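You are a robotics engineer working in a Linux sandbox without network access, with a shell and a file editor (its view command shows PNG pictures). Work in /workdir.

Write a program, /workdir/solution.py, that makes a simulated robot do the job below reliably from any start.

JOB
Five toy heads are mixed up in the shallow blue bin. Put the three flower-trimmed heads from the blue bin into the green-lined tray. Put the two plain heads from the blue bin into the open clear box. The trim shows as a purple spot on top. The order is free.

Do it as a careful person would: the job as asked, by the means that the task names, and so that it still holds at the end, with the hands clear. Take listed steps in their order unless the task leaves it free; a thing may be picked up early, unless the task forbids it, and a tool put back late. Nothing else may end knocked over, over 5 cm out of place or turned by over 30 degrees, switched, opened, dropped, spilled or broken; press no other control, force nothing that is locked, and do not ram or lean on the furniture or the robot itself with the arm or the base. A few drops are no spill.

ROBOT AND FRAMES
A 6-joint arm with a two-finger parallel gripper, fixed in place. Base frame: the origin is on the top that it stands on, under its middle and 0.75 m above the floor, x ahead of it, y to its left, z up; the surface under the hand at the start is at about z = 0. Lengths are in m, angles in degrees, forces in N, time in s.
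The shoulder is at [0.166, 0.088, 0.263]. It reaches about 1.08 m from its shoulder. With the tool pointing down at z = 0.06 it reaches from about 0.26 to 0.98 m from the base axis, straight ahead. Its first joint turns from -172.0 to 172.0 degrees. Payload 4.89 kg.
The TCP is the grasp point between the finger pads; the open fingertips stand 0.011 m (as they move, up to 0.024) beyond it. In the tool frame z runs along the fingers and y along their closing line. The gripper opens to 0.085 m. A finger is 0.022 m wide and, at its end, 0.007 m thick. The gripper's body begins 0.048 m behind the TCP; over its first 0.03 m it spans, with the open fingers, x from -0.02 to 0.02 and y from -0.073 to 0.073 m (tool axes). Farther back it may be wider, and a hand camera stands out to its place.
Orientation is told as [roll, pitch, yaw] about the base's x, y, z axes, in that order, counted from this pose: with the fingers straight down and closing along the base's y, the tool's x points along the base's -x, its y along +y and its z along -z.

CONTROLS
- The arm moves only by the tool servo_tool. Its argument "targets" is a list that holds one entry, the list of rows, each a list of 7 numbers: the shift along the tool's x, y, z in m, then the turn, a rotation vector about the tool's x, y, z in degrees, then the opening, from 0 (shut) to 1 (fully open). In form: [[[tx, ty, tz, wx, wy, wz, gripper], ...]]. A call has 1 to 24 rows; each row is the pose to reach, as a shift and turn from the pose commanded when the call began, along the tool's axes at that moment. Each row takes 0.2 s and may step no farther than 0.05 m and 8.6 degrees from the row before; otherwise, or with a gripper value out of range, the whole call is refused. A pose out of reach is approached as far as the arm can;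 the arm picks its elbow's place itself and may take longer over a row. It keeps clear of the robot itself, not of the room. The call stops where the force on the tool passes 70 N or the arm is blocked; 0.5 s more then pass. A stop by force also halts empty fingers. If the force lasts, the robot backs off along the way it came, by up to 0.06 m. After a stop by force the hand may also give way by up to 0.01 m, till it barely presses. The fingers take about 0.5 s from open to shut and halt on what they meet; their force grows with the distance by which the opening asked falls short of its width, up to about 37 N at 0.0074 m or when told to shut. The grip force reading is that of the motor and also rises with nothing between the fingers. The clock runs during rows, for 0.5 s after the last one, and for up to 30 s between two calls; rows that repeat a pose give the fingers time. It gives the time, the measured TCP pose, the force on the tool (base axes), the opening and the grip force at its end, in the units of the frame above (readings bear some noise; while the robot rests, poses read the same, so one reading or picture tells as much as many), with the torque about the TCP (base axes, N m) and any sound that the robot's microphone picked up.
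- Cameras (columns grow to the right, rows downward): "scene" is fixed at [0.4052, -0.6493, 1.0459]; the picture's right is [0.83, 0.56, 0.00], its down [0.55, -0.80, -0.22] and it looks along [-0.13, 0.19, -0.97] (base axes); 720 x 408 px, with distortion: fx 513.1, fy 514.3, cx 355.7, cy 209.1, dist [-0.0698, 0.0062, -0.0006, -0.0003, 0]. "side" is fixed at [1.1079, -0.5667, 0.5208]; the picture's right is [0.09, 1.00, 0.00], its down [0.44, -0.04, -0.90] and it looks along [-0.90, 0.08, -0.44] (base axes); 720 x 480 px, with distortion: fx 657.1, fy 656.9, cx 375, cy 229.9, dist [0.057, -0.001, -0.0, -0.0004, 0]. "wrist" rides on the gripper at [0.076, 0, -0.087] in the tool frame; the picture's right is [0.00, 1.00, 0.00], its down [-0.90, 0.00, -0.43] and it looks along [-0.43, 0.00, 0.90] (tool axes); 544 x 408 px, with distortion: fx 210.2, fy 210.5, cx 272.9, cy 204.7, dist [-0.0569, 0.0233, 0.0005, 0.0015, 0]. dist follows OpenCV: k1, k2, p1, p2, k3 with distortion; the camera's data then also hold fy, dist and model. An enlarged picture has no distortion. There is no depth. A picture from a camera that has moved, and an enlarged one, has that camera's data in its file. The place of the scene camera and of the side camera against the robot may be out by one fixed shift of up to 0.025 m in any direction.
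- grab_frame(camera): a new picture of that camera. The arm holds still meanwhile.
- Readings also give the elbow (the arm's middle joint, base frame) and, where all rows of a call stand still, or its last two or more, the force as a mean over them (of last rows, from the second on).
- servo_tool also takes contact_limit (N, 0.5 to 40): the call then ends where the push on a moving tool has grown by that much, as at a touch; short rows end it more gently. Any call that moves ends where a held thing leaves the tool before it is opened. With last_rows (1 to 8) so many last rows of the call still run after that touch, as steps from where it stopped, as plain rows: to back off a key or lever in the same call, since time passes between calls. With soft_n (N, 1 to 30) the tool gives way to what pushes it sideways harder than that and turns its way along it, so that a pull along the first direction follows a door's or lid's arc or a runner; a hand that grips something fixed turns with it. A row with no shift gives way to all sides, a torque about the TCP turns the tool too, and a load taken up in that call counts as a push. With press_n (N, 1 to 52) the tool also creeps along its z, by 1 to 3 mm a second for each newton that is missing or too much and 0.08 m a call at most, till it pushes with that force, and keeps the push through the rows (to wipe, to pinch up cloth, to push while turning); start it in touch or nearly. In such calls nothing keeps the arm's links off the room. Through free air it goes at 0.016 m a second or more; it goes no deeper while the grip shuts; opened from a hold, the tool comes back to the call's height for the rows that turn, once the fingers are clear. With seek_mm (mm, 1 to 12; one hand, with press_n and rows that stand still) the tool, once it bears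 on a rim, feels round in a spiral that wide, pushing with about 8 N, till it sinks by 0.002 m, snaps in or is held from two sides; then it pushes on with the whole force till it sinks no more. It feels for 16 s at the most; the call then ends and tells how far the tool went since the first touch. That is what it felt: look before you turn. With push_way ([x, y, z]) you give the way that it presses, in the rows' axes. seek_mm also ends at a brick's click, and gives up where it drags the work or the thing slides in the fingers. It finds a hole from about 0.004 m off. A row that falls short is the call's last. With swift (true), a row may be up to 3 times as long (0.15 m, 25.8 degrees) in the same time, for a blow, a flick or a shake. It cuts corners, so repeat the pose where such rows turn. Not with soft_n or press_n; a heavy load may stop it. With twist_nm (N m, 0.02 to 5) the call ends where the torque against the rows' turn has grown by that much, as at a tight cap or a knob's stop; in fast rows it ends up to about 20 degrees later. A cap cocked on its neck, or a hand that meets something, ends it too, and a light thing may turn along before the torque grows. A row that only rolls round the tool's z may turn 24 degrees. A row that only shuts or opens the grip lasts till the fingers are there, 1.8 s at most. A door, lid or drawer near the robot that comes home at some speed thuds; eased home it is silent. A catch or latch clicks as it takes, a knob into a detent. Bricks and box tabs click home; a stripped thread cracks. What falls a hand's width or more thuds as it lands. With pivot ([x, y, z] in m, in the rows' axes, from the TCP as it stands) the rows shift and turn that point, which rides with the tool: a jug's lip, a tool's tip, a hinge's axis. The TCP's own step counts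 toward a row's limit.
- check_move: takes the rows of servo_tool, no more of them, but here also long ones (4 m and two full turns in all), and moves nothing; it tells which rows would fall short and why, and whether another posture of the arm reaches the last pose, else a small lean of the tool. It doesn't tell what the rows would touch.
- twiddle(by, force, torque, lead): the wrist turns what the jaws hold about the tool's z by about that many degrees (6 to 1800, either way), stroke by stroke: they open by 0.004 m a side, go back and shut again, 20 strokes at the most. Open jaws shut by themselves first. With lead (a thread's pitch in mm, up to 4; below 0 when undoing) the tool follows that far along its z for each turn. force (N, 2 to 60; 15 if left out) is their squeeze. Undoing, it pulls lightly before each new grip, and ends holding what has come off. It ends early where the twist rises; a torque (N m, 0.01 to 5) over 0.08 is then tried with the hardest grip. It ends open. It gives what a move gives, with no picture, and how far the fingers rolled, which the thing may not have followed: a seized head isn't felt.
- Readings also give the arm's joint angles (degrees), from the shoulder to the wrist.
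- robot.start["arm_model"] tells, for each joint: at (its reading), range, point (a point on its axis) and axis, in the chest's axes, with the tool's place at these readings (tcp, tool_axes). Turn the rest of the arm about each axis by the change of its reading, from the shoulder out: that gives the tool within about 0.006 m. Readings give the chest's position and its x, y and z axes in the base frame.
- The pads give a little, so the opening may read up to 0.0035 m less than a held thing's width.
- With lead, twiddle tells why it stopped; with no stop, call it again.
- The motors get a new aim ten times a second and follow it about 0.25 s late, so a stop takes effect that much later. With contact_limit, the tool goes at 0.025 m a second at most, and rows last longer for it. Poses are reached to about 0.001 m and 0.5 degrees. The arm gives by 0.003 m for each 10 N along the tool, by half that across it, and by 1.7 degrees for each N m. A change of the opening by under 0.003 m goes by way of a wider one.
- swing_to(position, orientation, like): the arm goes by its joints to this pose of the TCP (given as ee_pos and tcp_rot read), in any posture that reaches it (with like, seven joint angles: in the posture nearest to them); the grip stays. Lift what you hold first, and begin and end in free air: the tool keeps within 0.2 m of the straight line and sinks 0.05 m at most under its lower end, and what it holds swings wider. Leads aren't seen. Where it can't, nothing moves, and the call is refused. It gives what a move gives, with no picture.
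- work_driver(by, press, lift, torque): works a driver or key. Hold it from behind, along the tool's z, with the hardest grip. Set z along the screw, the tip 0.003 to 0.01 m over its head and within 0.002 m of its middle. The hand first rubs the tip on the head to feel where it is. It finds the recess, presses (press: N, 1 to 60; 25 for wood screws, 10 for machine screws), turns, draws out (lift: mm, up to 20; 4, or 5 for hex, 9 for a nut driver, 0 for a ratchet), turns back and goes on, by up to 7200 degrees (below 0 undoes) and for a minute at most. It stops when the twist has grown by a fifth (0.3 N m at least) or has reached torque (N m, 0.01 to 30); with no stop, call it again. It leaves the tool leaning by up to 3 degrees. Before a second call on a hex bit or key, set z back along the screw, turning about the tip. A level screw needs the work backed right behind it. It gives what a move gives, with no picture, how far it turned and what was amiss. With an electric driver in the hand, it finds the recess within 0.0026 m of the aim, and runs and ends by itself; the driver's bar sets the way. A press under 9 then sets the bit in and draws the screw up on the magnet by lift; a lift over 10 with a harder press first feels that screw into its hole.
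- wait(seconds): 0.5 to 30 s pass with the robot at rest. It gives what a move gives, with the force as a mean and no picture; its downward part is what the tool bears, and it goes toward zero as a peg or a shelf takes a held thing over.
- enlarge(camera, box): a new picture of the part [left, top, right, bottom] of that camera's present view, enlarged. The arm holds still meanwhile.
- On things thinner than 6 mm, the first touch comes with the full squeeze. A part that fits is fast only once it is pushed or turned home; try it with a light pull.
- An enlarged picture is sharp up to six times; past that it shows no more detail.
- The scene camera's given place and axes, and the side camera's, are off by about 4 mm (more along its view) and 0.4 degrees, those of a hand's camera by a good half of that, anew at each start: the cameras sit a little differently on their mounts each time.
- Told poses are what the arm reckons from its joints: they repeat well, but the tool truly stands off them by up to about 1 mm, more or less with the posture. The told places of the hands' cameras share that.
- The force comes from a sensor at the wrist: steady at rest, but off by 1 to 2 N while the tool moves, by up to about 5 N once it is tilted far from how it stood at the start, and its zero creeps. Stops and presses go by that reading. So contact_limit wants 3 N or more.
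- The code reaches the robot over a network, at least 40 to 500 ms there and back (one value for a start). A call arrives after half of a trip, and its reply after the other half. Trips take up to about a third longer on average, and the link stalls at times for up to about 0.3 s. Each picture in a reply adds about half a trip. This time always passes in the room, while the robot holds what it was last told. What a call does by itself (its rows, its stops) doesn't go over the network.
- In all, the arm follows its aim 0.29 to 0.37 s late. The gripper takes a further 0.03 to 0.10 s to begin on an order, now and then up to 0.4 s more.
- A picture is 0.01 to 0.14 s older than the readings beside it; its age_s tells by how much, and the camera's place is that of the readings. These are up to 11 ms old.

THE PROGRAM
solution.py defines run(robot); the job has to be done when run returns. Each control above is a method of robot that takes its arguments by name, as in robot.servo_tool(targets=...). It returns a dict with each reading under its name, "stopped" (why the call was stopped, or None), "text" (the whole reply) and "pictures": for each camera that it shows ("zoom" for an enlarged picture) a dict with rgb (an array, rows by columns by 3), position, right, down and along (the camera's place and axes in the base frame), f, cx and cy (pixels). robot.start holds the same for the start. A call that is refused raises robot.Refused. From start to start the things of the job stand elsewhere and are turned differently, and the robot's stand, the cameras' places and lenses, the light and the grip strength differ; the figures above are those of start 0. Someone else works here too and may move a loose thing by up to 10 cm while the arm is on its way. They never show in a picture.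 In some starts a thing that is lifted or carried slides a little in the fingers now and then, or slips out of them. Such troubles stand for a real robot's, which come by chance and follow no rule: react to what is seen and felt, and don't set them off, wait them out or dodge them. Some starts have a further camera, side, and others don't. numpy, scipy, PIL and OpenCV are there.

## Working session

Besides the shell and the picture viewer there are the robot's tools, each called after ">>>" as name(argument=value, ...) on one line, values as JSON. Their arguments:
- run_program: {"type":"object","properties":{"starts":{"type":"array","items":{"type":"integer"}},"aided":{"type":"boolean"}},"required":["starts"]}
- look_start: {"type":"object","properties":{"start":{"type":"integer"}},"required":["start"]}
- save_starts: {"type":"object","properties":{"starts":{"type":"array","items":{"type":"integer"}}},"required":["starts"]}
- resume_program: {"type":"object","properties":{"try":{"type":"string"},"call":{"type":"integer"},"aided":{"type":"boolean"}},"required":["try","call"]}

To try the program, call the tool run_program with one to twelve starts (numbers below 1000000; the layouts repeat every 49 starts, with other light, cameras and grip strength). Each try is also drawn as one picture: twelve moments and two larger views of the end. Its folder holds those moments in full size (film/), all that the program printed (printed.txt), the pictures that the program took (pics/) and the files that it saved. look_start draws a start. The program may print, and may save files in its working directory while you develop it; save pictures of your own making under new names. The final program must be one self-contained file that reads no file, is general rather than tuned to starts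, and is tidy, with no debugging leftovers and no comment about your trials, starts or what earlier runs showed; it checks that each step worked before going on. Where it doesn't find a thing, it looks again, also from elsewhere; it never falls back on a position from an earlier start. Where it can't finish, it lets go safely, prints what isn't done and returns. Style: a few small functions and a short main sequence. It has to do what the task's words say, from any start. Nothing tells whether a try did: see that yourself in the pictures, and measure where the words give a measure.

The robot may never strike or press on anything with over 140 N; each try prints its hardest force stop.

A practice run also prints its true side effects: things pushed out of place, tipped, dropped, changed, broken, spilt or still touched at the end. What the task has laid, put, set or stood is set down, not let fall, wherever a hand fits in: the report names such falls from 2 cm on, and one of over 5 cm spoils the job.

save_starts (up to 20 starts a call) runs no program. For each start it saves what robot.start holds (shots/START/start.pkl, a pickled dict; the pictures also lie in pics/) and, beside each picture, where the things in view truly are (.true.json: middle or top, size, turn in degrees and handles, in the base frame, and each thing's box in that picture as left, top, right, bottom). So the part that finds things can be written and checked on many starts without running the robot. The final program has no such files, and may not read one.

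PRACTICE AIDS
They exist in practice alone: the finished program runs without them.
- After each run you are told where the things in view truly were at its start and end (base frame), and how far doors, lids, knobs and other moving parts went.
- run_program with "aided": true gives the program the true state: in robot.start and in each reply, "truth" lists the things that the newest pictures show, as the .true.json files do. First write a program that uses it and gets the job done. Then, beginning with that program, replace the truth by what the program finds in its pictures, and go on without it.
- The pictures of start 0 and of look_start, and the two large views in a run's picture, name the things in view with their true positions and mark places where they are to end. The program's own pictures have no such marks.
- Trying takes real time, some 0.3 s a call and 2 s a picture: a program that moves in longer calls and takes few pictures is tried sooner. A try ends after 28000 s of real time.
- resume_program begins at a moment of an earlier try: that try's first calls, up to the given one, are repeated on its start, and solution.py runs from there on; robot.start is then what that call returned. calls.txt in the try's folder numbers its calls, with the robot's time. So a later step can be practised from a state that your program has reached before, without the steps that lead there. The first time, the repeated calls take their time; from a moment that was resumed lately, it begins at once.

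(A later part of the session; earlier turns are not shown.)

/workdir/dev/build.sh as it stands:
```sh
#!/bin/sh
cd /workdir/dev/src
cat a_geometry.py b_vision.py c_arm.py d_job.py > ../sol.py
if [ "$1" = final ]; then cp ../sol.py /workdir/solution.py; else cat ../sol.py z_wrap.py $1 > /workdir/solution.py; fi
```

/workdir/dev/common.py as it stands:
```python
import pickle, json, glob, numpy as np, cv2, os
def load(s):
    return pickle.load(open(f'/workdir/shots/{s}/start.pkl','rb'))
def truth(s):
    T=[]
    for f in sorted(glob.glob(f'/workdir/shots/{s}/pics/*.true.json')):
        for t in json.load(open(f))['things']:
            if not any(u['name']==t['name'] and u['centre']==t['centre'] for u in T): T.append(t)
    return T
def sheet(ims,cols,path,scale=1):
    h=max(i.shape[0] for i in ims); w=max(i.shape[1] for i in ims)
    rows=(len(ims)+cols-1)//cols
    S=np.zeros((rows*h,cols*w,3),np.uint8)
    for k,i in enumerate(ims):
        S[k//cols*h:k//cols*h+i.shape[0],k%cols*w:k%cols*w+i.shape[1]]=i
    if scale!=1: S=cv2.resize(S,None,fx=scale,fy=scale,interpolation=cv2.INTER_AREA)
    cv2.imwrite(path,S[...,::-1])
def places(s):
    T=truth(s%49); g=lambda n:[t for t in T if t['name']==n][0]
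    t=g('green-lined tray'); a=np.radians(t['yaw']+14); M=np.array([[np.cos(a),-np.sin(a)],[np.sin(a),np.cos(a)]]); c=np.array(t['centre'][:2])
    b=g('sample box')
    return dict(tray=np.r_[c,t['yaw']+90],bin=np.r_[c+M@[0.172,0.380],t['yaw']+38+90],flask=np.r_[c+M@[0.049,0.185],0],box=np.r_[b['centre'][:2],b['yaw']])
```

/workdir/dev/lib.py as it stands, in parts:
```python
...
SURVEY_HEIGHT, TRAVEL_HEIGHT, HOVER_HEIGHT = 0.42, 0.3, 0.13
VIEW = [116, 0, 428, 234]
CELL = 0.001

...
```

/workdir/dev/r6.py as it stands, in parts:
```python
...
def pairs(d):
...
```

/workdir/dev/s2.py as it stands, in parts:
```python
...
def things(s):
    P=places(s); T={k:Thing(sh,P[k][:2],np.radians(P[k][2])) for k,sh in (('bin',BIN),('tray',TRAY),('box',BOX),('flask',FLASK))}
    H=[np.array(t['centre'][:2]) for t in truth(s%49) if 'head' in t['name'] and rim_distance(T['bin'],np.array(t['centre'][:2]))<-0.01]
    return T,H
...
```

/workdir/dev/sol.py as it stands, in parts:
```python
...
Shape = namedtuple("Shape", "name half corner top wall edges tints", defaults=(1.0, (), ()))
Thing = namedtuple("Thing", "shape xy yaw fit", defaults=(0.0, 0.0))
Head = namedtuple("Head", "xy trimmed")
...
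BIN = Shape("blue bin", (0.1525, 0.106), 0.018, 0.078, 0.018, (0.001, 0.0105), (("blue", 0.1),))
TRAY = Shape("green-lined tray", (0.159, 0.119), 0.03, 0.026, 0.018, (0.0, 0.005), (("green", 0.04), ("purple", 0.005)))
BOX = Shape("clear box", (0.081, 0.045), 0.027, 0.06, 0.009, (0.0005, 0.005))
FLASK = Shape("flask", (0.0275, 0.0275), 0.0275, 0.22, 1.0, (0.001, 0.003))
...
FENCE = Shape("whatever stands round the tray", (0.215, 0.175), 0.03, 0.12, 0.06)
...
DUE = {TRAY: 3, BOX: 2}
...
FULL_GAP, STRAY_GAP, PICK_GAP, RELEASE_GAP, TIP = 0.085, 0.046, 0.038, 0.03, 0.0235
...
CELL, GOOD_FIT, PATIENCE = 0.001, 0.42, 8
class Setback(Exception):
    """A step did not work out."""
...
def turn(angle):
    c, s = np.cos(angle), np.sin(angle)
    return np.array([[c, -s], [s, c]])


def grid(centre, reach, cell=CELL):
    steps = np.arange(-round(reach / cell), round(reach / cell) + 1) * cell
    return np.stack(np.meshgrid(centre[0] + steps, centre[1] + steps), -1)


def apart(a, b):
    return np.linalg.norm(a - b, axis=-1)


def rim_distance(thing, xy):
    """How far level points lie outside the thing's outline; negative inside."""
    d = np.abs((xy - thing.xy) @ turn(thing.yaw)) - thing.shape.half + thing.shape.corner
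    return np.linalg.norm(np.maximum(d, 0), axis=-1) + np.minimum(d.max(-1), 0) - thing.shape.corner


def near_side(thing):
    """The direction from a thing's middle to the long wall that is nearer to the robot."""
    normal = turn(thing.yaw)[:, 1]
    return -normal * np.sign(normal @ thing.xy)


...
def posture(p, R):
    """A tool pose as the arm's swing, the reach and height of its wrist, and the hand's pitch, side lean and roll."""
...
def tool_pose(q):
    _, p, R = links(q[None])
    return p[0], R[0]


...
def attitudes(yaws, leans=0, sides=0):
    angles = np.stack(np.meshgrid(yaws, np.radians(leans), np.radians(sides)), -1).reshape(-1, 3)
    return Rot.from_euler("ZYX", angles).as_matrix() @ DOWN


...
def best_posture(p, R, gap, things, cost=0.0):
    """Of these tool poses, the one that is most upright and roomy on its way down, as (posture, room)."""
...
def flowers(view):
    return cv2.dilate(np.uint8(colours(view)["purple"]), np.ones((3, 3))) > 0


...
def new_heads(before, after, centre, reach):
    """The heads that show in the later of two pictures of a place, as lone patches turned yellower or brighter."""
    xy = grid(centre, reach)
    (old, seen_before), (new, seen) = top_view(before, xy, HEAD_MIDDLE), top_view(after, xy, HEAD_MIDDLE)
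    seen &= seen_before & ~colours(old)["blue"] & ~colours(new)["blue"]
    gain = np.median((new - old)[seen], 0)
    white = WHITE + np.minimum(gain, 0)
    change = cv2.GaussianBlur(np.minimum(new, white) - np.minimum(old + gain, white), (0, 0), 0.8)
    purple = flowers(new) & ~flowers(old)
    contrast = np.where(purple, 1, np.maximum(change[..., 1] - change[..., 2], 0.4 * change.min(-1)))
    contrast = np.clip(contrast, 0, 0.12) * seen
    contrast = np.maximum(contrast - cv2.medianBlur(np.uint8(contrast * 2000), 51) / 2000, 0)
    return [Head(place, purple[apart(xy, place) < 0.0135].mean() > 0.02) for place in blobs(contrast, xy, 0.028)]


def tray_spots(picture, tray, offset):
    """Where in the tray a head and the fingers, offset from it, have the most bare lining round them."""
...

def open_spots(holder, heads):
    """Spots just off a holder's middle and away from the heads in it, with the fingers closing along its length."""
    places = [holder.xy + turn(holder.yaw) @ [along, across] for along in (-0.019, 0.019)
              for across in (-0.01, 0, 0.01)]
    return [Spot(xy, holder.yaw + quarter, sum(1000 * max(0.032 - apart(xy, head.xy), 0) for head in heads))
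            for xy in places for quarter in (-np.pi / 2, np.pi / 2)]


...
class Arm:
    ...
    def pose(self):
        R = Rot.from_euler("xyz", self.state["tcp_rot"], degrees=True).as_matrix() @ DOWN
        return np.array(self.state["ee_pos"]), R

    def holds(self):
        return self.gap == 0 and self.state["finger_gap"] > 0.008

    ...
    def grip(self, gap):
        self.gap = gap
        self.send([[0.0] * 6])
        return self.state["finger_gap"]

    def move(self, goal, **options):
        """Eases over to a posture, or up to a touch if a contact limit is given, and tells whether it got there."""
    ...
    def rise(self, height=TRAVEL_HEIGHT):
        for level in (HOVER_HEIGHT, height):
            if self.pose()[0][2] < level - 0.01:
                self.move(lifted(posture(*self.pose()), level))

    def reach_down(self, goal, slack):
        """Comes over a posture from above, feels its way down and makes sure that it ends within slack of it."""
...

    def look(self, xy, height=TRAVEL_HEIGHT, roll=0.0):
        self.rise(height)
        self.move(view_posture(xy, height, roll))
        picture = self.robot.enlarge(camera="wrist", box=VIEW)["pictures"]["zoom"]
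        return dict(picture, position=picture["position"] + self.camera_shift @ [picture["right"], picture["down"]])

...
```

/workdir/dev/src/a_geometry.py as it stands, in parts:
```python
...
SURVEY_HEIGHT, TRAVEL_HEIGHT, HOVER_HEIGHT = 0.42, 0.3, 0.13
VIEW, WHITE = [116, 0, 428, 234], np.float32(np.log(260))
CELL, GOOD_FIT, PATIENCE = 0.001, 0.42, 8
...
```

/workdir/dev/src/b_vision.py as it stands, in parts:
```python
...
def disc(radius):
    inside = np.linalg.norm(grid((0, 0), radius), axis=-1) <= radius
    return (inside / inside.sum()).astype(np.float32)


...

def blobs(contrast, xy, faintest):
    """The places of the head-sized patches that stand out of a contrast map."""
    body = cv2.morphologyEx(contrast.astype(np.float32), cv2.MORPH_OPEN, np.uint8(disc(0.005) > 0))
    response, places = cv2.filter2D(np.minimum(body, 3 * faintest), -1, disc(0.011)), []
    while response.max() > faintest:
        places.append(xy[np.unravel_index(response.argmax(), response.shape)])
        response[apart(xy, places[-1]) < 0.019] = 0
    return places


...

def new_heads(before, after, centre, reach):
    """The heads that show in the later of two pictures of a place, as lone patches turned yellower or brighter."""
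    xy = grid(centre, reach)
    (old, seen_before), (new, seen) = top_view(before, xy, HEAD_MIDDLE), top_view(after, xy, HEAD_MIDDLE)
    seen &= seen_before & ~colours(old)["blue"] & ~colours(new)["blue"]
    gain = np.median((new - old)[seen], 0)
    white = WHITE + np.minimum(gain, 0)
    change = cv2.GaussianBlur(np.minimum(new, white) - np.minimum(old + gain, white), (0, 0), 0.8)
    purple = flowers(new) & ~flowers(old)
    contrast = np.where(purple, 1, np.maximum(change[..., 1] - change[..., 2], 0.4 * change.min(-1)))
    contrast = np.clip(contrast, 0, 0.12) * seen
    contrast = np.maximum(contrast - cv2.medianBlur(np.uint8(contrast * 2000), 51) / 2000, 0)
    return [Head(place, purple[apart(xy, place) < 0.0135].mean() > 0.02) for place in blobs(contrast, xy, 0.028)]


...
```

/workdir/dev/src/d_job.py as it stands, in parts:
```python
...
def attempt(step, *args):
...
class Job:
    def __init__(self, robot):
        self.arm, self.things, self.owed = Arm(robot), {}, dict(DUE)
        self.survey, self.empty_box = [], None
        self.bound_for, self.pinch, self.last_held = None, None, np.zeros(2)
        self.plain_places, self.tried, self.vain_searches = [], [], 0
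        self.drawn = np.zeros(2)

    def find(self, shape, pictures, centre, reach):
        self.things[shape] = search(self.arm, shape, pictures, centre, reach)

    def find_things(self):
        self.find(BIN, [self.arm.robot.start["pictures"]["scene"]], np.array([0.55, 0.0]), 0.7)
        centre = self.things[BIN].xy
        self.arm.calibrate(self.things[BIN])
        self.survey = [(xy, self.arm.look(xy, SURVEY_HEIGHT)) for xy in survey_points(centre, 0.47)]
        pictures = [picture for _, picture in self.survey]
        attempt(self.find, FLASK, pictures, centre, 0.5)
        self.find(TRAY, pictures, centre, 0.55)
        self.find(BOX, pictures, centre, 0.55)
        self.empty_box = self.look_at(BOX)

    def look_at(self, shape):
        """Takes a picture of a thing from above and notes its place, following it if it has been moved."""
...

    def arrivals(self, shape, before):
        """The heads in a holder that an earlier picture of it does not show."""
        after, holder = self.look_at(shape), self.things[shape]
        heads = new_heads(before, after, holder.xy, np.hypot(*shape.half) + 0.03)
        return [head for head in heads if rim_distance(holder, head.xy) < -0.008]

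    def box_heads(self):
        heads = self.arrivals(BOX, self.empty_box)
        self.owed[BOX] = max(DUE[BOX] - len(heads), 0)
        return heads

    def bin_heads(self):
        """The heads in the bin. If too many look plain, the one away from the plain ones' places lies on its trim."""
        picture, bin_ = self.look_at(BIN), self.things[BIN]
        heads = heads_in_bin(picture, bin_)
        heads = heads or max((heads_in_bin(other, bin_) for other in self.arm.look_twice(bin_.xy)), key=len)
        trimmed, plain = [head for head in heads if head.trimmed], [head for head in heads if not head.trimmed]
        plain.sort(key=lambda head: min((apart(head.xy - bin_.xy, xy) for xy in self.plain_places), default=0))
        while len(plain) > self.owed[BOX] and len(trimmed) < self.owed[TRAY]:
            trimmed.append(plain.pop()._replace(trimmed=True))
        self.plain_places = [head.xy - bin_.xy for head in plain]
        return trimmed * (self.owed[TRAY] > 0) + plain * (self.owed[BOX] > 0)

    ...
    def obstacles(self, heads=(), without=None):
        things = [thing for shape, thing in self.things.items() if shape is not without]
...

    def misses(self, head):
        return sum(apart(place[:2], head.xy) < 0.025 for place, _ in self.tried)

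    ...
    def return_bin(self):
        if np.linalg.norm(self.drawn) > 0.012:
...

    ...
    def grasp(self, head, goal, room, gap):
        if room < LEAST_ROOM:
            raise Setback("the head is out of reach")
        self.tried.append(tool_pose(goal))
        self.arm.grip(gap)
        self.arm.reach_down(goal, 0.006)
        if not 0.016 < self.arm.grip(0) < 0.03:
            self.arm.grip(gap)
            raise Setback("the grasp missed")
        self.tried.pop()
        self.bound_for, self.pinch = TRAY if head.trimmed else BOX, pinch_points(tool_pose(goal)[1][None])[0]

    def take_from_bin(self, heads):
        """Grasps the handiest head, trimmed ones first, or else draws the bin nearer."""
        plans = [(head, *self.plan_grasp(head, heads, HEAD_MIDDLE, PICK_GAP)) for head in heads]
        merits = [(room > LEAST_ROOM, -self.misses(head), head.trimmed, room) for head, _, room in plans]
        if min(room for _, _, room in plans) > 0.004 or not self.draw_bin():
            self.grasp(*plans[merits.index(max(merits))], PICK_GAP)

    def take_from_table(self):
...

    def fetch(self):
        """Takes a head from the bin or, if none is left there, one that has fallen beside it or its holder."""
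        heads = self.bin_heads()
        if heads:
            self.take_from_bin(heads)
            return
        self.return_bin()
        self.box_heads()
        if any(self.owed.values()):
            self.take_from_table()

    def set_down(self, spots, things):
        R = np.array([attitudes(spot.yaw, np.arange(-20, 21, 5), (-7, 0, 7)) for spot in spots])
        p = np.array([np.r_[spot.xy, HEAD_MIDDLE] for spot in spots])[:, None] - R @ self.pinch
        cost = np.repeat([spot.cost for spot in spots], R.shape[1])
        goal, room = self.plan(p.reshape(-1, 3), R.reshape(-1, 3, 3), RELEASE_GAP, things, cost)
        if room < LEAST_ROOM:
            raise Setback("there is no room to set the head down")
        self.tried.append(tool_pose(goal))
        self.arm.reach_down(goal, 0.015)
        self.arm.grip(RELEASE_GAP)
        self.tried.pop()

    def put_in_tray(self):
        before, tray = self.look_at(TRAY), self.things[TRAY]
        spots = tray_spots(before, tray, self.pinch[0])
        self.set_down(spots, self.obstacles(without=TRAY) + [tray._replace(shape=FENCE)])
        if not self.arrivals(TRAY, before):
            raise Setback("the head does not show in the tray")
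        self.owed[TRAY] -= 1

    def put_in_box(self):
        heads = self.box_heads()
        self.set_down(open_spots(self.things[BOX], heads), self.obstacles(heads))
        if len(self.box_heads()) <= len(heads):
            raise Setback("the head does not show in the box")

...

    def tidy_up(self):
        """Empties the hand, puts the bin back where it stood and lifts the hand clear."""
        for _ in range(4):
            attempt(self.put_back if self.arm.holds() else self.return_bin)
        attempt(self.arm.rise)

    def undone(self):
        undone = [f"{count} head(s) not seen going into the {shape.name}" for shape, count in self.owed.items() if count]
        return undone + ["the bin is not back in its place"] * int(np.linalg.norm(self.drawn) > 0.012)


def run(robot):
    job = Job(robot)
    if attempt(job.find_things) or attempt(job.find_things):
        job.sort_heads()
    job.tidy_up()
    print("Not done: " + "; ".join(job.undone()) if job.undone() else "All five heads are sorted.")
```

View /workdir/dev/r2.png

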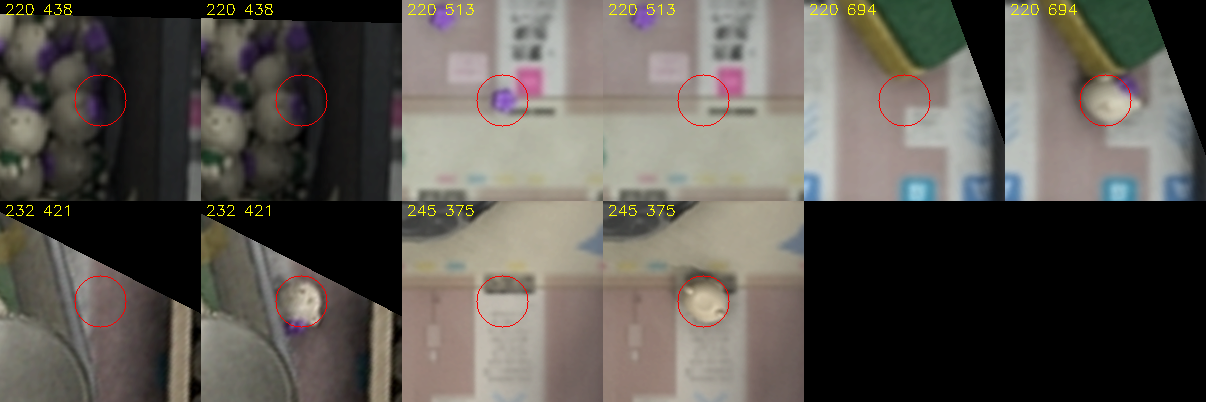

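```bash
cd /workdir/dev/src; python - <<'E'
def sub(s, old, new):
    assert s.count(old) == 1, (s.count(old), old)
    return s.replace(old, new)
s=open('b_vision.py').read()
s=sub(s,"""    contrast = np.where(purple, 1, np.maximum(change[..., 1] - change[..., 2], 0.4 * change.min(-1)))
    contrast = np.clip(contrast, 0, 0.12) * seen
""","""    contrast = np.maximum(change[..., 1] - change[..., 2], 0.4 * change.min(-1))
    contrast = np.clip(np.where(purple, 0.055, contrast), 0, np.where(flowers(old), 0.04, 0.12)) * seen
""")
s=sub(s,"""for along in (-0.019, 0.019)
              for across in (-0.01, 0, 0.01)]""","for along in (-0.019, 0.019) for across in (-0.01, 0.01)]")
open('b_vision.py','w').write(s)
s=open('c_arm.py').read()
s=sub(s,"    def look(self, xy,",'''    def release(self):
        """Lets go just clear of what the fingers may bear on, so that they do not drag it along."""
        p, R = self.pose()
        self.move(posture(p + [0, 0, 0.002], R))
        self.grip(RELEASE_GAP)

    def look(self, xy,''')
open('c_arm.py','w').write(s)
s=open('d_job.py').read()
s=sub(s,"""        self.tried.append(tool_pose(goal))
        self.arm.reach_down(goal, 0.015)
        self.arm.grip(RELEASE_GAP)
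""","""        self.tried.append(tool_pose(goal))
        self.arm.reach_down(goal, 0.014 if self.misses(self.tried[-1][0][:2], 0.06) < 4 else 0.028)
        self.arm.release()
""")
s=sub(s,"""    def misses(self, head):
        return sum(apart(place[:2], head.xy) < 0.025 for place, _ in self.tried)""","""    def misses(self, xy, reach=0.025):
        return sum(apart(place[:2], xy) < reach for place, _ in self.tried)""")
s=s.replace("self.misses(head)","self.misses(head.xy)")
s=sub(s,"open_spots(self.things[BOX], heads), self.obstacles(heads))","open_spots(self.things[BOX], heads), self.obstacles())")
s=sub(s,"""        undone = [f"{count} head(s) not seen going into the {shape.name}" for shape, count in self.owed.items() if count]""","""        undone = [f"{owed} head(s) not seen going into the {shape.name}" for shape, owed in self.owed.items() if owed]""")
open('d_job.py','w').write(s)
E
../build.sh; cd ..; python r6.py; cat > q15.py <<'E'
import pickle,sys
from sol import *
from common import *
for d in sorted(glob.glob('/workdir/runs/01[01249]_*')):
    L=pickle.load(open(d+'/log.pkl','rb')); out=[]
    for sh in (BOX,TRAY):
        P=[]
        for i,l in enumerate(L):
            if l[0]=='fit' and l[1]==sh.name and l[6] in('relocate','look_at'): P.append((L[i-1][2],Thing(sh,l[3],l[4])))
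        cnt=lambda a,b,t:len([h for h in new_heads(a,b,t.xy,np.hypot(*sh.half)+0.03) if rim_distance(t,h.xy)<-0.008])
        out.append(''.join(str(cnt(P[0][0] if sh is BOX else a,b,t)) for (a,_),(b,t) in zip(P,P[1:])))
    print(d[-5:],*out,end='; ')
E
python q15.py
```

```text
220 513.5 Head(xy=array([ 0.859, -0.423]), trimmed=np.False_)
220 591.5 Head(xy=array([ 0.859, -0.423]), trimmed=np.False_)
220 669.3 Head(xy=array([ 0.859, -0.423]), trimmed=np.False_)
220 694.0 Head(xy=array([ 0.974, -0.311]), trimmed=np.True_)
220 694.0 Head(xy=array([ 0.864, -0.416]), trimmed=np.False_)
220 819.7 Head(xy=array([ 0.859, -0.423]), trimmed=np.False_)
220 844.7 Head(xy=array([ 0.968, -0.307]), trimmed=np.True_)
220 844.7 Head(xy=array([ 0.865, -0.416]), trimmed=np.False_)
232 421.7 Head(xy=array([ 0.458, -0.681]), trimmed=np.True_)
245 375.6 Head(xy=array([ 0.277, -0.366]), trimmed=np.False_)
rt100 112 10101; rt101 112 10201; rt102 112 10011; rt103 112 30101; rt104 112 20200; rt105 112 10100; rt106 112 10101; rt107 112 10201; rt108 112 10201; rt109 112 10102; rt110 112 30102; rt111 112 10101; rt112 112 10101; rt113 112 10104; rt114 112 20000; rt115 112 10104; 10126 112 10101; t1117 112 10101; t2118 112 10101; t3119 112 30201; t4120 112 10101; t5121 112 102001; t6122 112 10301; t7123 112 20101; t8124 112 020101; t9125 112 102001; rt143 0112 10101; rt211 0112 301001; rt212 0112 20102; rt213 0112 10102; rt220 0112222222 10304; rt230 011222 1202; rt231 011222 1010; rt232 01122 201007; rt233 01122 202; rt245 0111222 6030; 
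```

```bash
cd /workdir/dev/src; python - <<'E'
def sub(s, old, new):
    assert s.count(old) == 1, (s.count(old), old)
    return s.replace(old, new)
s=open('b_vision.py').read()
s=sub(s,"""    contrast = np.maximum(change[..., 1] - change[..., 2], 0.4 * change.min(-1))
    contrast = np.clip(np.where(purple, 0.055, contrast), 0, np.where(flowers(old), 0.04, 0.12)) * seen
""","""    contrast = np.where(purple, 1, np.maximum(change[..., 1] - change[..., 2], 0.4 * change.min(-1)))
    contrast = np.clip(contrast, 0, 0.12) * seen
""")
s=sub(s,'''def blobs(contrast, xy, faintest):
    """The places of the head-sized patches that stand out of a contrast map."""''','''def blobs(contrast, xy, faintest, core=0.005):
    """The places of the head-sized patches, solid within the core radius, that stand out of a contrast map."""''')
s=sub(s,"np.uint8(disc(0.005) > 0)","np.uint8(disc(core) > 0)")
s=sub(s,"def new_heads(before, after, centre, reach):","def new_heads(before, after, centre, reach, core=0.005):")
s=sub(s,"    return [Head(place, purple[apart(xy, place) < 0.0135].mean() > 0.02) for place in blobs(contrast, xy, 0.028)]","    places = blobs(contrast, xy, 0.028, core)\n    return [Head(place, purple[apart(xy, place) < 0.0135].mean() > 0.02) for place in places]")
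open('b_vision.py','w').write(s)
E
../build.sh; cd ..; cat > q16.py <<'E'
from r6 import *
for d in sorted(glob.glob('/workdir/runs/019*'))+['/workdir/runs/016_start225']:
    PP=list(pairs(d))
    for core in (0.005,0.007,0.008,0.009):
        out=[]
        for b,pic,tr,t,th in PP:
            out+=[(int(t),*h.xy.round(2).tolist()) for h in new_heads(b,pic,pic['aim'],0.25,core) if all(rim_distance(x,h.xy)>-0.008 for x in th)]
        if out or core==0.009: print(d[-3:],core,out)
E
python q16.py; ls /workdir/runs | grep ^013; cat src/x_drop.py; ls q*.py; grep -l 013 q*.py
```

```text
220 0.005 [(438, 0.11, -0.76), (513, 0.86, -0.42), (591, 0.86, -0.42), (669, 0.86, -0.42), (694, 0.97, -0.31), (694, 0.86, -0.42), (747, 0.11, -0.76), (819, 0.86, -0.42), (844, 0.87, -0.42), (844, 0.97, -0.31)]
220 0.007 [(513, 0.86, -0.42), (591, 0.86, -0.42), (669, 0.86, -0.42), (694, 0.97, -0.31), (694, 0.86, -0.42), (819, 0.86, -0.42), (844, 0.86, -0.42)]
220 0.008 [(513, 0.86, -0.42), (694, 0.98, -0.31), (694, 0.86, -0.42), (844, 0.86, -0.42)]
220 0.009 [(694, 0.97, -0.31)]
230 0.009 []
231 0.009 []
232 0.005 [(421, 0.46, -0.68)]
232 0.007 [(421, 0.46, -0.68)]
232 0.008 [(421, 0.46, -0.68)]
232 0.009 []
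233 0.009 []
245 0.005 [(375, 0.28, -0.37)]
245 0.007 [(375, 0.28, -0.37)]
245 0.008 [(375, 0.28, -0.37)]
245 0.009 [(375, 0.28, -0.37)]
225 0.009 []
013_start200
013_start201
013_start202
013_start203
013_start204
013_start205

def _run(robot):
    job = Job(robot); job.find_things(); a = job.arm
    rng = np.random.default_rng(int(abs(robot.start['ee_pos'][0]) * 1e4))
    job.relocate(TRAY); job.relocate(BOX)
    for k in range(5):
        shape = TRAY if k < 3 else BOX
        try: job.pick(shape is TRAY)
        except Setback as e: print(e); continue
        a.rise(); q0, q1 = posture(*a.pose()), view_posture(job.things[shape].xy, TRAVEL_HEIGHT, 0.0); f = rng.uniform(0.35, 1.0)
        a.move(q0 + f * (q1 - q0)); print('drop', shape.name, np.round(a.pose()[0][:2], 2)); a.grip(0.035)
    job.relocate(TRAY); job.relocate(BOX); job.relocate(BIN)
    def again():
        for xy, _ in job.survey: a.look(xy, SURVEY_HEIGHT)
    again()
q1.py
q10.py
q11.py
q12.py
q13.py
q14.py
q15.py
q16.py
q2.py
q3.py
q4.py
q5.py
q6.py
q7.py
q8.py
q9.py
q6.py
q7.py
q8.py
q9.py
```

```bash
cd /workdir/dev/src; python - <<'E'
def sub(s, old, new):
    assert s.count(old) == 1, (s.count(old), old)
    return s.replace(old, new)
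s=open('b_vision.py').read()
s=sub(s,'''def blobs(contrast, xy, faintest, core=0.005):
    """The places of the head-sized patches, solid within the core radius, that stand out of a contrast map."""''','''def blobs(contrast, xy, faintest):
    """The places of the head-sized patches that stand out of a contrast map."""''')
s=sub(s,"np.uint8(disc(core) > 0)","np.uint8(disc(0.005) > 0)")
s=sub(s,"def new_heads(before, after, centre, reach, core=0.005):","def new_heads(before, after, centre, reach):")
s=sub(s,"    places = blobs(contrast, xy, 0.028, core)\n    return [Head(place, purple[apart(xy, place) < 0.0135].mean() > 0.02) for place in places]","    return [Head(place, purple[apart(xy, place) < 0.0135].mean() > 0.02) for place in blobs(contrast, xy, 0.028)]")
s=sub(s,"""    purple = flowers(new) & ~flowers(old)
    contrast = np.where(purple, 1, np.maximum(change[..., 1] - change[..., 2], 0.4 * change.min(-1)))
    contrast = np.clip(contrast, 0, 0.12) * seen
""","""    yellower = change[..., 1] - change[..., 2]
    purple = flowers(new) & ~flowers(old)
    contrast = np.maximum(np.where(purple, np.abs(yellower), yellower), 0.4 * change.min(-1))
    contrast = np.clip(contrast, 0, 0.12) * seen
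""")
open('b_vision.py','w').write(s)
E
../build.sh; cd ..; python r6.py; python q15.py
```

```text
220 438.9 Head(xy=array([ 0.11 , -0.761]), trimmed=np.False_)
220 513.5 Head(xy=array([ 0.859, -0.423]), trimmed=np.False_)
220 591.5 Head(xy=array([ 0.859, -0.423]), trimmed=np.False_)
220 669.3 Head(xy=array([ 0.859, -0.423]), trimmed=np.False_)
220 694.0 Head(xy=array([ 0.974, -0.311]), trimmed=np.True_)
220 694.0 Head(xy=array([ 0.864, -0.416]), trimmed=np.False_)
220 747.9 Head(xy=array([ 0.11 , -0.761]), trimmed=np.True_)
220 819.7 Head(xy=array([ 0.859, -0.423]), trimmed=np.False_)
220 844.7 Head(xy=array([ 0.865, -0.416]), trimmed=np.False_)
220 844.7 Head(xy=array([ 0.969, -0.307]), trimmed=np.True_)
232 421.7 Head(xy=array([ 0.458, -0.681]), trimmed=np.True_)
245 375.6 Head(xy=array([ 0.277, -0.366]), trimmed=np.False_)
rt100 112 10101; rt101 112 10201; rt102 112 10111; rt103 112 40101; rt104 112 20202; rt105 112 10101; rt106 112 10102; rt107 112 20201; rt108 112 10201; rt109 112 10102; rt110 112 50102; rt111 112 10201; rt112 112 10101; rt113 112 10104; rt114 112 40101; rt115 112 10106; 10126 112 20101; t1117 112 20101; t2118 112 10103; t3119 112 40201; t4120 112 10201; t5121 112 102001; t6122 112 10801; t7123 112 30201; t8124 112 040101; t9125 112 102001; rt143 0112 10101; rt211 0112 301011; rt212 0112 20102; rt213 0112 10104; rt220 0112222222 20305; rt230 011222 2402; rt231 011222 1010; rt232 01122 301008; rt233 01122 212; rt245 0111222 11040; 
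```

```bash
cd /workdir/dev/src; python - <<'E'
def sub(s, old, new):
    assert s.count(old) == 1, (s.count(old), old)
    return s.replace(old, new)
s=open('b_vision.py').read()
s=sub(s,"""    yellower = change[..., 1] - change[..., 2]
    purple = flowers(new) & ~flowers(old)
    contrast = np.maximum(np.where(purple, np.abs(yellower), yellower), 0.4 * change.min(-1))
    contrast = np.clip(contrast, 0, 0.12) * seen
""","""    purple = flowers(new) & ~flowers(old)
    contrast = np.where(purple, 1, np.maximum(change[..., 1] - change[..., 2], 0.4 * change.min(-1)))
    contrast = np.clip(contrast, 0, 0.12) * (seen & (new.max(-1) > DARK))
""")
open('b_vision.py','w').write(s)
s=open('a_geometry.py').read()
s=sub(s,"VIEW, WHITE = [116, 0, 428, 234], np.float32(np.log(260))","VIEW = [116, 0, 428, 234]\nDARK, WHITE = np.log(np.float32([75, 260]))")
open('a_geometry.py','w').write(s)
E
../build.sh; cd ..; python r6.py; python q15.py
```

```text
220 513.5 Head(xy=array([ 0.859, -0.423]), trimmed=np.False_)
220 591.5 Head(xy=array([ 0.859, -0.423]), trimmed=np.False_)
220 669.3 Head(xy=array([ 0.859, -0.423]), trimmed=np.False_)
220 694.0 Head(xy=array([ 0.974, -0.311]), trimmed=np.True_)
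220 694.0 Head(xy=array([ 0.864, -0.416]), trimmed=np.False_)
220 819.7 Head(xy=array([ 0.859, -0.423]), trimmed=np.False_)
220 844.7 Head(xy=array([ 0.865, -0.416]), trimmed=np.False_)
220 844.7 Head(xy=array([ 0.97 , -0.306]), trimmed=np.True_)
232 421.7 Head(xy=array([ 0.458, -0.681]), trimmed=np.True_)
245 375.6 Head(xy=array([ 0.277, -0.366]), trimmed=np.False_)
rt100 112 10101; rt101 112 10201; rt102 112 10111; rt103 112 40102; rt104 112 20102; rt105 112 10101; rt106 112 10102; rt107 112 20201; rt108 112 10201; rt109 112 10101; rt110 112 40102; rt111 112 10201; rt112 112 10201; rt113 112 10104; rt114 112 40101; rt115 112 10107; 10126 112 20101; t1117 112 20101; t2118 112 10102; t3119 112 40201; t4120 112 10101; t5121 112 102001; t6122 112 10801; t7123 112 20201; t8124 112 030101; t9125 112 102001; rt143 0112 10101; rt211 0112 301012; rt212 0112 20102; rt213 0112 10105; rt220 0112222222 20505; rt230 011222 2302; rt231 011222 1010; rt232 01122 301007; rt233 01122 212; rt245 0111222 10040; 
```

```bash
cd /workdir/dev/src; python - <<'E'
def sub(s, old, new):
    assert s.count(old) == 1, (s.count(old), old)
    return s.replace(old, new)
s=open('d_job.py').read()
s=sub(s,"""        self.tried.append(tool_pose(goal))
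        self.arm.reach_down(goal, 0.014 if self.misses(self.tried[-1][0][:2], 0.06) < 4 else 0.028)
""","""        crowded = self.misses(tool_pose(goal)[0][:2], 0.06) > 2
        self.tried.append(tool_pose(goal))
        self.arm.reach_down(goal, 0.028 if crowded else 0.014)
""")
s=sub(s,"""    def set_down(self, spots, things):
""","""    def set_down(self, spots, things):
        \"\"\"Sets the head on the floor at the best of the spots, or on other heads if they keep being in the way.\"\"\"
""")
open('d_job.py','w').write(s)
E
cat > x_move.py <<'E'

# ---- moved things
_sort = Job.sort_heads
def _sort_moved(self):
    arm, box = self.arm, self.things[BOX]
    rng = np.random.default_rng(int(arm.robot.start['pictures']['scene']['rgb'].sum()))
    xy = grid(box.xy, 0.25, 0.004)
    extra = [Thing(Shape('bag', (0.035, 0.035), 0.03, 0.05), self.things[FLASK].xy + turn(self.things[TRAY].yaw - np.radians(76) if np.cos(self.things[TRAY].yaw - np.radians(76)) > 0 else self.things[TRAY].yaw + np.radians(104)) @ [-0.117, 0.1])]
    taken = xy[np.min([rim_distance(t, xy) for t in self.obstacles(without=BOX) + extra], 0) < 0.01]
    for _ in range(200):
        step = turn(rng.uniform(0, 7)) @ [rng.uniform(0.04, 0.09), 0]
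        if (rim_distance(box, taken - step) > 0).all() and np.linalg.norm(box.xy + step) < 0.93 and (box.xy + step)[0] > 0.15: break
    p = np.tile(np.r_[box.xy + near_side(box) * 0.042, BOX.top + 0.004], (2, 1))
    goal, room = best_posture(p, attitudes([box.yaw, box.yaw + np.pi]), 0.03, self.obstacles(without=BOX))
    arm.grip(0.03); arm.reach_down(goal, 0.01); arm.grip(0.0005); p, R = arm.pose()
    arm.move(posture(p + np.r_[step, 0], R), contact_limit=15); arm.grip(0.03); arm.rise()
    print('  dragged box', step.round(3))
    for shape in (TRAY, BIN):
        t = self.things[shape]; d = turn(t.yaw + rng.choice([0, np.pi, 1.0, 2.5])) @ [rng.uniform(0.02, 0.1), 0]
        self.things[shape] = t._replace(xy=t.xy + d, yaw=t.yaw + rng.choice([0, 0.2])); print('  fooled', shape.name, d.round(3))
    _sort(self)
Job.sort_heads = _sort_moved
E
../build.sh x_move.py
```

```text
(no output)
```

>>> run_program(starts=[240,242,243,244], aided=true)

```text
start 240: the program ran to its end; ended at 454 s after 185 calls; force stops 0; side effects: none; picture: runs/020_start240/film.png
truly, at the start (base frame, m): flower-trimmed head middle [0.516, -0.398, 0.016], turned -1.0 degrees; green-lined tray middle [0.356, -0.728, 0.013], turned -14.0 degrees; flower-trimmed head middle [0.524, -0.264, 0.015], turned -1.0 degrees; flower-trimmed head middle [0.556, -0.337, 0.016], turned 0.0 degrees; plain toy head middle [0.587, -0.411, 0.013], turned 0.0 degrees; sample box middle [0.205, -0.282, 0.03], turned 62.0 degrees; plain toy head middle [0.485, -0.324, 0.014], turned 0.0 degrees
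truly, at the end (base frame, m): flower-trimmed head middle [0.45, -0.738, 0.016], turned -56.0 degrees; green-lined tray middle [0.356, -0.728, 0.013], turned -14.0 degrees; flower-trimmed head middle [0.262, -0.824, 0.015], turned 38.0 degrees; flower-trimmed head middle [0.425, -0.838, 0.016], turned -60.0 degrees; plain toy head middle [0.214, -0.348, 0.013], turned -5.0 degrees; sample box middle [0.214, -0.328, 0.03], turned 63.0 degrees; plain toy head middle [0.231, -0.313, 0.013], turned -51.0 degrees; flask lid middle [0.405, -0.543, 0.197], turned 0.0 degrees; tyre bag middle [0.288, -0.443, 0.025]; vacuum flask middle [0.405, -0.543, 0.1], turned 0.0 degrees; bench scale middle [0.01, -0.315, 0.009], turned 180.0 degrees; flower-trimmed head middle [0.313, -0.582, 0.016], turned -37.0 degrees; flower-trimmed head middle [0.295, -0.588, 0.015], turned -118.0 degrees; bear cub figure middle [0.119, -0.597, 0.027], turned -25.0 degrees; bear cub figure middle [0.139, -0.596, 0.015], turned -90.0 degrees; bear cub figure middle [0.119, -0.612, 0.036], turned -140.0 degrees
truly, parts that move: dial turns from 0 (shut) to 355 (open) degrees: 0 at the start, 0 to 0 on the way, 0 at the end; bench scale tare button slides from 0 (shut) to 2 (open) mm: -0 at the start, -0 to -0 on the way, -0 at the end
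  dragged box [ 0.01  -0.047]
  fooled green-lined tray [-0.071 -0.059]
  fooled blue bin [-0.033  0.005]
  MOVED sample box [0.205, -0.282, 0.03] [0.214, -0.328, 0.03] sort_heads/attempt/fetch/bin_heads/look_at:bin/look 153.2
  inspect blue bin [ 0.495 -0.343] 0.76 (array([ 0.527, -0.347]), 0.81)
  inspect green-lined tray [ 0.281 -0.79 ] 0.68 (array([ 0.357, -0.732]), 0.55)
  inspect clear box [ 0.205 -0.282] 0.74 (array([ 0.214, -0.328]), 0.68)
All five heads are sorted.
t 454 cpu 36 pics 48 drawn 0

start 242: the program ran to its end; ended at 437 s after 166 calls; force stops 0; side effects: sample box was pushed out of place; picture: runs/020_start242/film.png
truly, at the start (base frame, m): flower-trimmed head middle [0.516, -0.398, 0.016], turned -1.0 degrees; green-lined tray middle [0.356, -0.728, 0.013], turned -14.0 degrees; flower-trimmed head middle [0.524, -0.264, 0.015], turned -1.0 degrees; flower-trimmed head middle [0.556, -0.337, 0.016], turned 0.0 degrees; plain toy head middle [0.587, -0.411, 0.013], turned 0.0 degrees; sample box middle [0.181, -0.432, 0.03], turned -99.0 degrees; plain toy head middle [0.485, -0.324, 0.014], turned 0.0 degrees; flask lid middle [0.405, -0.543, 0.197], turned 0.0 degrees; tyre bag middle [0.288, -0.443, 0.025]; bear cub figure middle [0.119, -0.612, 0.036], turned -140.0 degrees; bear cub figure middle [0.097, -0.609, 0.031], turned -14.0 degrees; bench scale middle [0.01, -0.315, 0.009], turned 180.0 degrees; bear cub figure middle [0.144, -0.64, 0.048], turned 48.0 degrees; bear cub figure middle [0.051, -0.604, 0.033], turned -27.0 degrees; bear cub figure middle [0.113, -0.631, 0.035], turned 25.0 degrees; bear cub figure middle [0.065, -0.616, 0.033], turned -69.0 degrees
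truly, at the end (base frame, m): flower-trimmed head middle [0.421, -0.821, 0.015], turned -44.0 degrees; green-lined tray middle [0.356, -0.728, 0.013], turned -14.0 degrees; flower-trimmed head middle [0.448, -0.745, 0.016], turned -151.0 degrees; flower-trimmed head middle [0.405, -0.851, 0.015], turned -60.0 degrees; plain toy head middle [0.588, -0.412, 0.013], turned 0.0 degrees; sample box middle [0.16, -0.509, 0.03], turned -98.0 degrees; plain toy head middle [0.172, -0.491, 0.013], turned 145.0 degrees; flask lid middle [0.405, -0.543, 0.197], turned 0.0 degrees; bear cub figure middle [0.142, -0.654, 0.048], turned 47.0 degrees; bear cub figure middle [0.119, -0.627, 0.036], turned -142.0 degrees; bear cub figure middle [0.111, -0.646, 0.035], turned 24.0 degrees; bear cub figure middle [0.097, -0.623, 0.031], turned -15.0 degrees; bear cub figure middle [0.153, -0.644, 0.026], turned 41.0 degrees; bear cub figure middle [0.092, -0.65, 0.038], turned 166.0 degrees; bear cub figure middle [0.145, -0.666, 0.035], turned 136.0 degrees; bear cub figure middle [0.07, -0.649, 0.041], turned 14.0 degrees
truly, parts that move: dial turns from 0 (shut) to 355 (open) degrees: 0 at the start, 0 to 0 on the way, 0 at the end
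  dragged box [-0.021 -0.079]
  fooled green-lined tray [0.022 0.09 ]
  fooled blue bin [-0.026  0.06 ]
  MOVED sample box [0.181, -0.432, 0.03] [0.16, -0.509, 0.03] sort_heads/attempt/fetch/bin_heads/look_at:bin/look 159.4
  inspect blue bin [ 0.503 -0.288] 0.7 (array([ 0.529, -0.349]), 0.65)
  inspect green-lined tray [ 0.378 -0.641] 0.82 (array([ 0.356, -0.731]), 0.68)
  inspect clear box [ 0.181 -0.433] 0.71 (array([ 0.159, -0.511]), 0.63)
All five heads are sorted.
t 436 cpu 36 pics 45 drawn 0

start 243: the program ran to its end; ended at 604 s after 206 calls; force stops 0; side effects: sample box was pushed out of place; picture: runs/020_start243/film.png
truly, at the start (base frame, m): flower-trimmed head middle [0.932, -0.293, 0.016], turned -46.0 degrees; green-lined tray middle [0.585, -0.413, 0.013], turned -59.0 degrees; flower-trimmed head middle [1.033, -0.203, 0.015], turned -46.0 degrees; flower-trimmed head middle [1.003, -0.278, 0.016], turned -45.0 degrees; plain toy head middle [0.974, -0.352, 0.013], turned -45.0 degrees; sample box middle [0.815, -0.037, 0.03], turned 105.0 degrees; plain toy head middle [0.962, -0.219, 0.014], turned -45.0 degrees; flask lid middle [0.751, -0.317, 0.197], turned -45.0 degrees; flower-trimmed head middle [0.532, -0.356, 0.021], turned 40.0 degrees; flower-trimmed head middle [0.485, -0.398, 0.017], turned -58.0 degrees; flower-trimmed head middle [0.506, -0.39, 0.015], turned -175.0 degrees; flower-trimmed head middle [0.492, -0.375, 0.015], turned 34.0 degrees; flower-trimmed head middle [0.463, -0.396, 0.016], turned 50.0 degrees; flower-trimmed head middle [0.505, -0.357, 0.013], turned 35.0 degrees; bear cub figure middle [0.427, -0.27, 0.039], turned 138.0 degrees; flower-trimmed head middle [0.473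, -0.416, 0.017], turned 144.0 degrees
truly, at the end (base frame, m): flower-trimmed head middle [0.45, -0.416, 0.015], turned 45.0 degrees; green-lined tray middle [0.585, -0.413, 0.013], turned -59.0 degrees; flower-trimmed head middle [0.636, -0.471, 0.016], turned -17.0 degrees; flower-trimmed head middle [0.541, -0.523, 0.015], turned -45.0 degrees; plain toy head middle [0.729, -0.048, 0.013], turned 55.0 degrees; sample box middle [0.733, -0.023, 0.03], turned 105.0 degrees; plain toy head middle [0.718, -0.005, 0.013], turned 121.0 degrees; flask lid middle [0.751, -0.317, 0.197], turned -45.0 degrees; shallow bin middle [0.974, -0.265, 0.039], turned -22.0 degrees; vacuum flask middle [0.751, -0.317, 0.1], turned -45.0 degrees; liner sheet middle [0.985, -0.268, 0.013], its own corners [[0.844, -0.354, 0.004], [1.01, -0.42, 0.053], [1.107, -0.177, 0.055], [0.941, -0.111, 0.005]], 93% lying open; plain toy head middle [0.903, -0.43, 0.031], turned 135.0 degrees; plain toy head middle [0.875, -0.415, 0.019], turned -12.0 degrees; plain toy head middle [0.88, -0.433, 0.028], turned 78.0 degrees; plain toy head middle [0.905, -0.451, 0.035], turned -150.0 degrees; plain toy head middle [0.863, -0.444, 0.032], turned 115.0 degrees
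truly, parts that move: bench scale tare button slides from 0 (shut) to 2 (open) mm: -0 at the start, -0 to -0 on the way, -0 at the end
  dragged box [-0.081  0.015]
  fooled green-lined tray [0.057 0.035]
  fooled blue bin [0.025 0.064]
  MOVED sample box [0.815, -0.037, 0.03] [0.733, -0.023, 0.03] sort_heads/attempt/fetch/bin_heads/look_at:bin/look 159.0
  inspect blue bin [ 1.    -0.201] 0.57 (array([ 0.974, -0.266]), 0.58)
  inspect green-lined tray [ 0.642 -0.374] 0.67 (array([ 0.58 , -0.413]), 0.54)
  MOVED shallow bin [0.976, -0.266, 0.039] [0.935, -0.25, 0.039] sort_heads/attempt/fetch/take_from_bin/draw_bin/shift_bin/look_at:bin/look 291.2
  inspect clear box [ 0.814 -0.036] 0.64 (array([ 0.733, -0.023]), 0.52)
All five heads are sorted.
t 603 cpu 32 pics 47 drawn 2

start 244: the program ran to its end; ended at 471 s after 185 calls; force stops 0; side effects: sample box was pushed out of place; picture: runs/020_start244/film.png
truly, at the start (base frame, m): flower-trimmed head middle [0.932, -0.293, 0.016], turned -46.0 degrees; green-lined tray middle [0.585, -0.413, 0.013], turned -59.0 degrees; flower-trimmed head middle [1.033, -0.203, 0.015], turned -46.0 degrees; flower-trimmed head middle [1.003, -0.278, 0.016], turned -45.0 degrees; plain toy head middle [0.974, -0.352, 0.013], turned -45.0 degrees; sample box middle [0.863, 0.059, 0.03], turned 17.0 degrees; plain toy head middle [0.962, -0.219, 0.014], turned -45.0 degrees; bear cub figure middle [0.347, -0.326, 0.043], turned -104.0 degrees; bear cub figure middle [0.366, -0.276, 0.047], turned 126.0 degrees; bear cub figure middle [0.373, -0.295, 0.042], turned 48.0 degrees; bear cub figure middle [0.427, -0.27, 0.039], turned 138.0 degrees; bear cub figure middle [0.418, -0.244, 0.048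], turned 155.0 degrees; bear cub figure middle [0.36, -0.32, 0.031], turned 161.0 degrees; bear cub figure middle [0.411, -0.282, 0.033], turned 23.0 degrees; bear cub figure middle [0.317, -0.325, 0.039], turned -136.0 degrees; bear cub figure middle [0.384, -0.28, 0.035], turned -135.0 degrees
truly, at the end (base frame, m): flower-trimmed head middle [0.434, -0.403, 0.014], turned 35.0 degrees; green-lined tray middle [0.585, -0.413, 0.013], turned -59.0 degrees; flower-trimmed head middle [0.544, -0.527, 0.015], turned -25.0 degrees; flower-trimmed head middle [0.632, -0.477, 0.015], turned -18.0 degrees; plain toy head middle [0.969, -0.35, 0.014], turned -41.0 degrees; sample box middle [0.875, -0.02, 0.03], turned 18.0 degrees; plain toy head middle [0.898, -0.026, 0.013], turned -134.0 degrees; flask lid middle [0.751, -0.317, 0.197], turned -45.0 degrees; shallow bin middle [0.972, -0.265, 0.039], turned -22.0 degrees; liner sheet middle [0.983, -0.269, 0.013], its own corners [[0.843, -0.354, 0.004], [1.009, -0.42, 0.053], [1.105, -0.177, 0.053], [0.94, -0.112, 0.005]], 93% lying open; vacuum flask middle [0.751, -0.317, 0.1], turned -45.0 degrees; plain toy head middle [0.903, -0.43, 0.031], turned 135.0 degrees; plain toy head middle [0.875, -0.415, 0.019], turned -12.0 degrees; plain toy head middle [0.88, -0.433, 0.028], turned 78.0 degrees; plain toy head middle [0.905, -0.451, 0.035], turned -150.0 degrees; plain toy head middle [0.921, -0.464, 0.036], turned -159.0 degrees
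truly, parts that move: bench scale tare button slides from 0 (shut) to 2 (open) mm: -0 at the start, -0 to -0 on the way, -0 at the end
  dragged box [ 0.011 -0.083]
  fooled green-lined tray [-0.075 -0.046]
  fooled blue bin [-0.052 -0.032]
  MOVED sample box [0.863, 0.059, 0.03] [0.875, -0.02, 0.03] sort_heads/attempt/fetch/bin_heads/look_at:bin/look 141.6
  inspect blue bin [ 0.919 -0.295] 0.55 (array([ 0.975, -0.265]), 0.63)
  MOVED shallow bin [0.976, -0.266, 0.039] [0.934, -0.25, 0.039] sort_heads/attempt/fetch/take_from_bin/draw_bin/shift_bin/look_at:bin/look 189.4
  inspect green-lined tray [ 0.509 -0.456] 0.74 (array([ 0.584, -0.41 ]), 0.55)
  inspect clear box [0.862 0.059] 0.71 (array([ 0.874, -0.019]), 0.69)
All five heads are sorted.
t 470 cpu 33 pics 44 drawn 2
```

```bash
cd /workdir/dev/src; python - <<'E'
def sub(s, old, new):
    assert s.count(old) == 1, (s.count(old), old)
    return s.replace(old, new)
def between(s, a, b, new):
    return s[:s.index(a)] + new + s[s.index(b):]
s=open('d_job.py').read()
s=sub(s,"        self.empty_box = self.look_at(BOX)\n","")
s=between(s,"        self.arm, self.things, self.owed =","    def find(self",'''        self.arm, self.things, self.survey = Arm(robot), {}, []
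        self.delivered = {shape: [] for shape in DUE}
        self.bound_for, self.pinch, self.last_held = None, None, np.zeros(2)
        self.plain_places, self.tried, self.vain_searches = [], [], 0
        self.drawn = np.zeros(2)

    def owed(self, shape):
        return DUE[shape] - len(self.delivered[shape])

''')
s=between(s,"    def arrivals","    def bin_heads","")
s=s.replace("self.owed[BOX]","self.owed(BOX)").replace("self.owed[TRAY]","self.owed(TRAY)")
s=between(s,"    def fetch","    def set_down",'''    def fetch(self):
        """Takes a head from the bin or, if none is left there, one that has fallen on the table."""
        heads = self.bin_heads()
        if heads:
            self.take_from_bin(heads)
        else:
            self.return_bin()
            self.take_from_table()

''')
s=between(s,"    def put_in_tray","    def tidy_up",'''    def see_delivered(self, shape, before):
        """Makes sure that the new head nearest to where the hand has let go lies inside the holder."""
        spot = self.arm.pose()[0][:2]
        after, holder = self.look_at(shape), self.things[shape]
        head = min(new_heads(before, after, spot, 0.12), key=lambda head: apart(head.xy, spot), default=None)
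        if head is None or rim_distance(holder, head.xy) > -0.008:
            raise Setback(f"the head does not show in the {shape.name}")
        self.delivered[shape].append(head.xy - holder.xy)

    def deliver(self):
        shape = self.bound_for
        before, holder = self.look_at(shape), self.things[shape]
        if shape is TRAY:
            fence = holder._replace(shape=FENCE)
            self.set_down(tray_spots(before, holder, self.pinch[0]), self.obstacles(without=TRAY) + [fence])
        else:
            self.set_down(open_spots(holder, [holder.xy + xy for xy in self.delivered[shape]]), self.obstacles())
        self.see_delivered(shape, before)

    def put_back(self):
        taken = [head.xy for head in self.bin_heads()]
        self.set_down(open_spots(self.things[BIN], taken), self.obstacles())

    def sort_heads(self):
        setbacks = 0
        while any(map(self.owed, DUE)) and setbacks < PATIENCE and self.vain_searches < 2:
            if self.arm.holds():
                setbacks += not attempt(self.deliver)
                self.last_held = self.arm.pose()[0][:2]
            else:
                setbacks += not attempt(self.fetch)

''')
s=between(s,"    def undone","def run(robot)",'''    def undone(self):
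        undone = [f"{self.owed(shape)} head(s) not seen into the {shape.name}" for shape in DUE if self.owed(shape)]
        if np.linalg.norm(self.drawn) > 0.012:
            undone.append("the bin is not back in its place")
        return undone


''')
open('d_job.py','w').write(s)
s=open('b_vision.py').read()
s=sub(s,"def open_spots(holder, heads):","def open_spots(holder, taken):")
s=sub(s,"away from the heads in it, with","away from the places taken, with")
s=sub(s,"apart(xy, head.xy), 0) for head in heads))","apart(xy, other), 0) for other in taken))")
open('b_vision.py','w').write(s)
E
../build.sh x_move.py; cd ..; awk 'length>120{print FILENAME": "FNR}' sol.py; cat > q17.py <<'E'
import pickle,sys
from sol import *
from common import *
n=0; D=[]
for d in sorted(glob.glob('/workdir/runs/01[012469]_*')+glob.glob('/workdir/runs/020_*')):
    L=pickle.load(open(d+'/log.pkl','rb'))
    for sh in (BOX,TRAY):
        P=[]
        for i,l in enumerate(L):
            if l[0]=='fit' and l[1]==sh.name and l[6] in('relocate','look_at') and L[i-1][0]=='pic': P.append((L[i-1][2],Thing(sh,l[3],l[4]),i))
        for (a,_,i),(b,t,j) in zip(P,P[1:]):
            M=[l[2] for l in L[i:j] if l[0]=='move']
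            rel=[m for m0,m in zip(M,M[1:]) if 0.028<m['finger_gap']<0.032 and 0.015<m0['finger_gap']<0.027 and m['ee_pos'][2]<0.06 and rim_distance(t,np.array(m['ee_pos'][:2]))<0]
            if not rel: continue
            spot=np.array(rel[0]['ee_pos'][:2]); n+=1
            h=min(new_heads(a,b,spot,0.12),key=lambda h:apart(h.xy,spot),default=None)
            if h is None or rim_distance(t,h.xy)>-0.008 or apart(h.xy,spot)>0.03: print(d[-12:],sh.name,spot,h,h and rim_distance(t,h.xy))
            else: D.append(rim_distance(t,h.xy))
print(n,np.sort(D)[-6:])
E
python q17.py
```

```text
208 [-0.02242409 -0.02197134 -0.02195498 -0.02099946 -0.01991744 -0.01659908]
```

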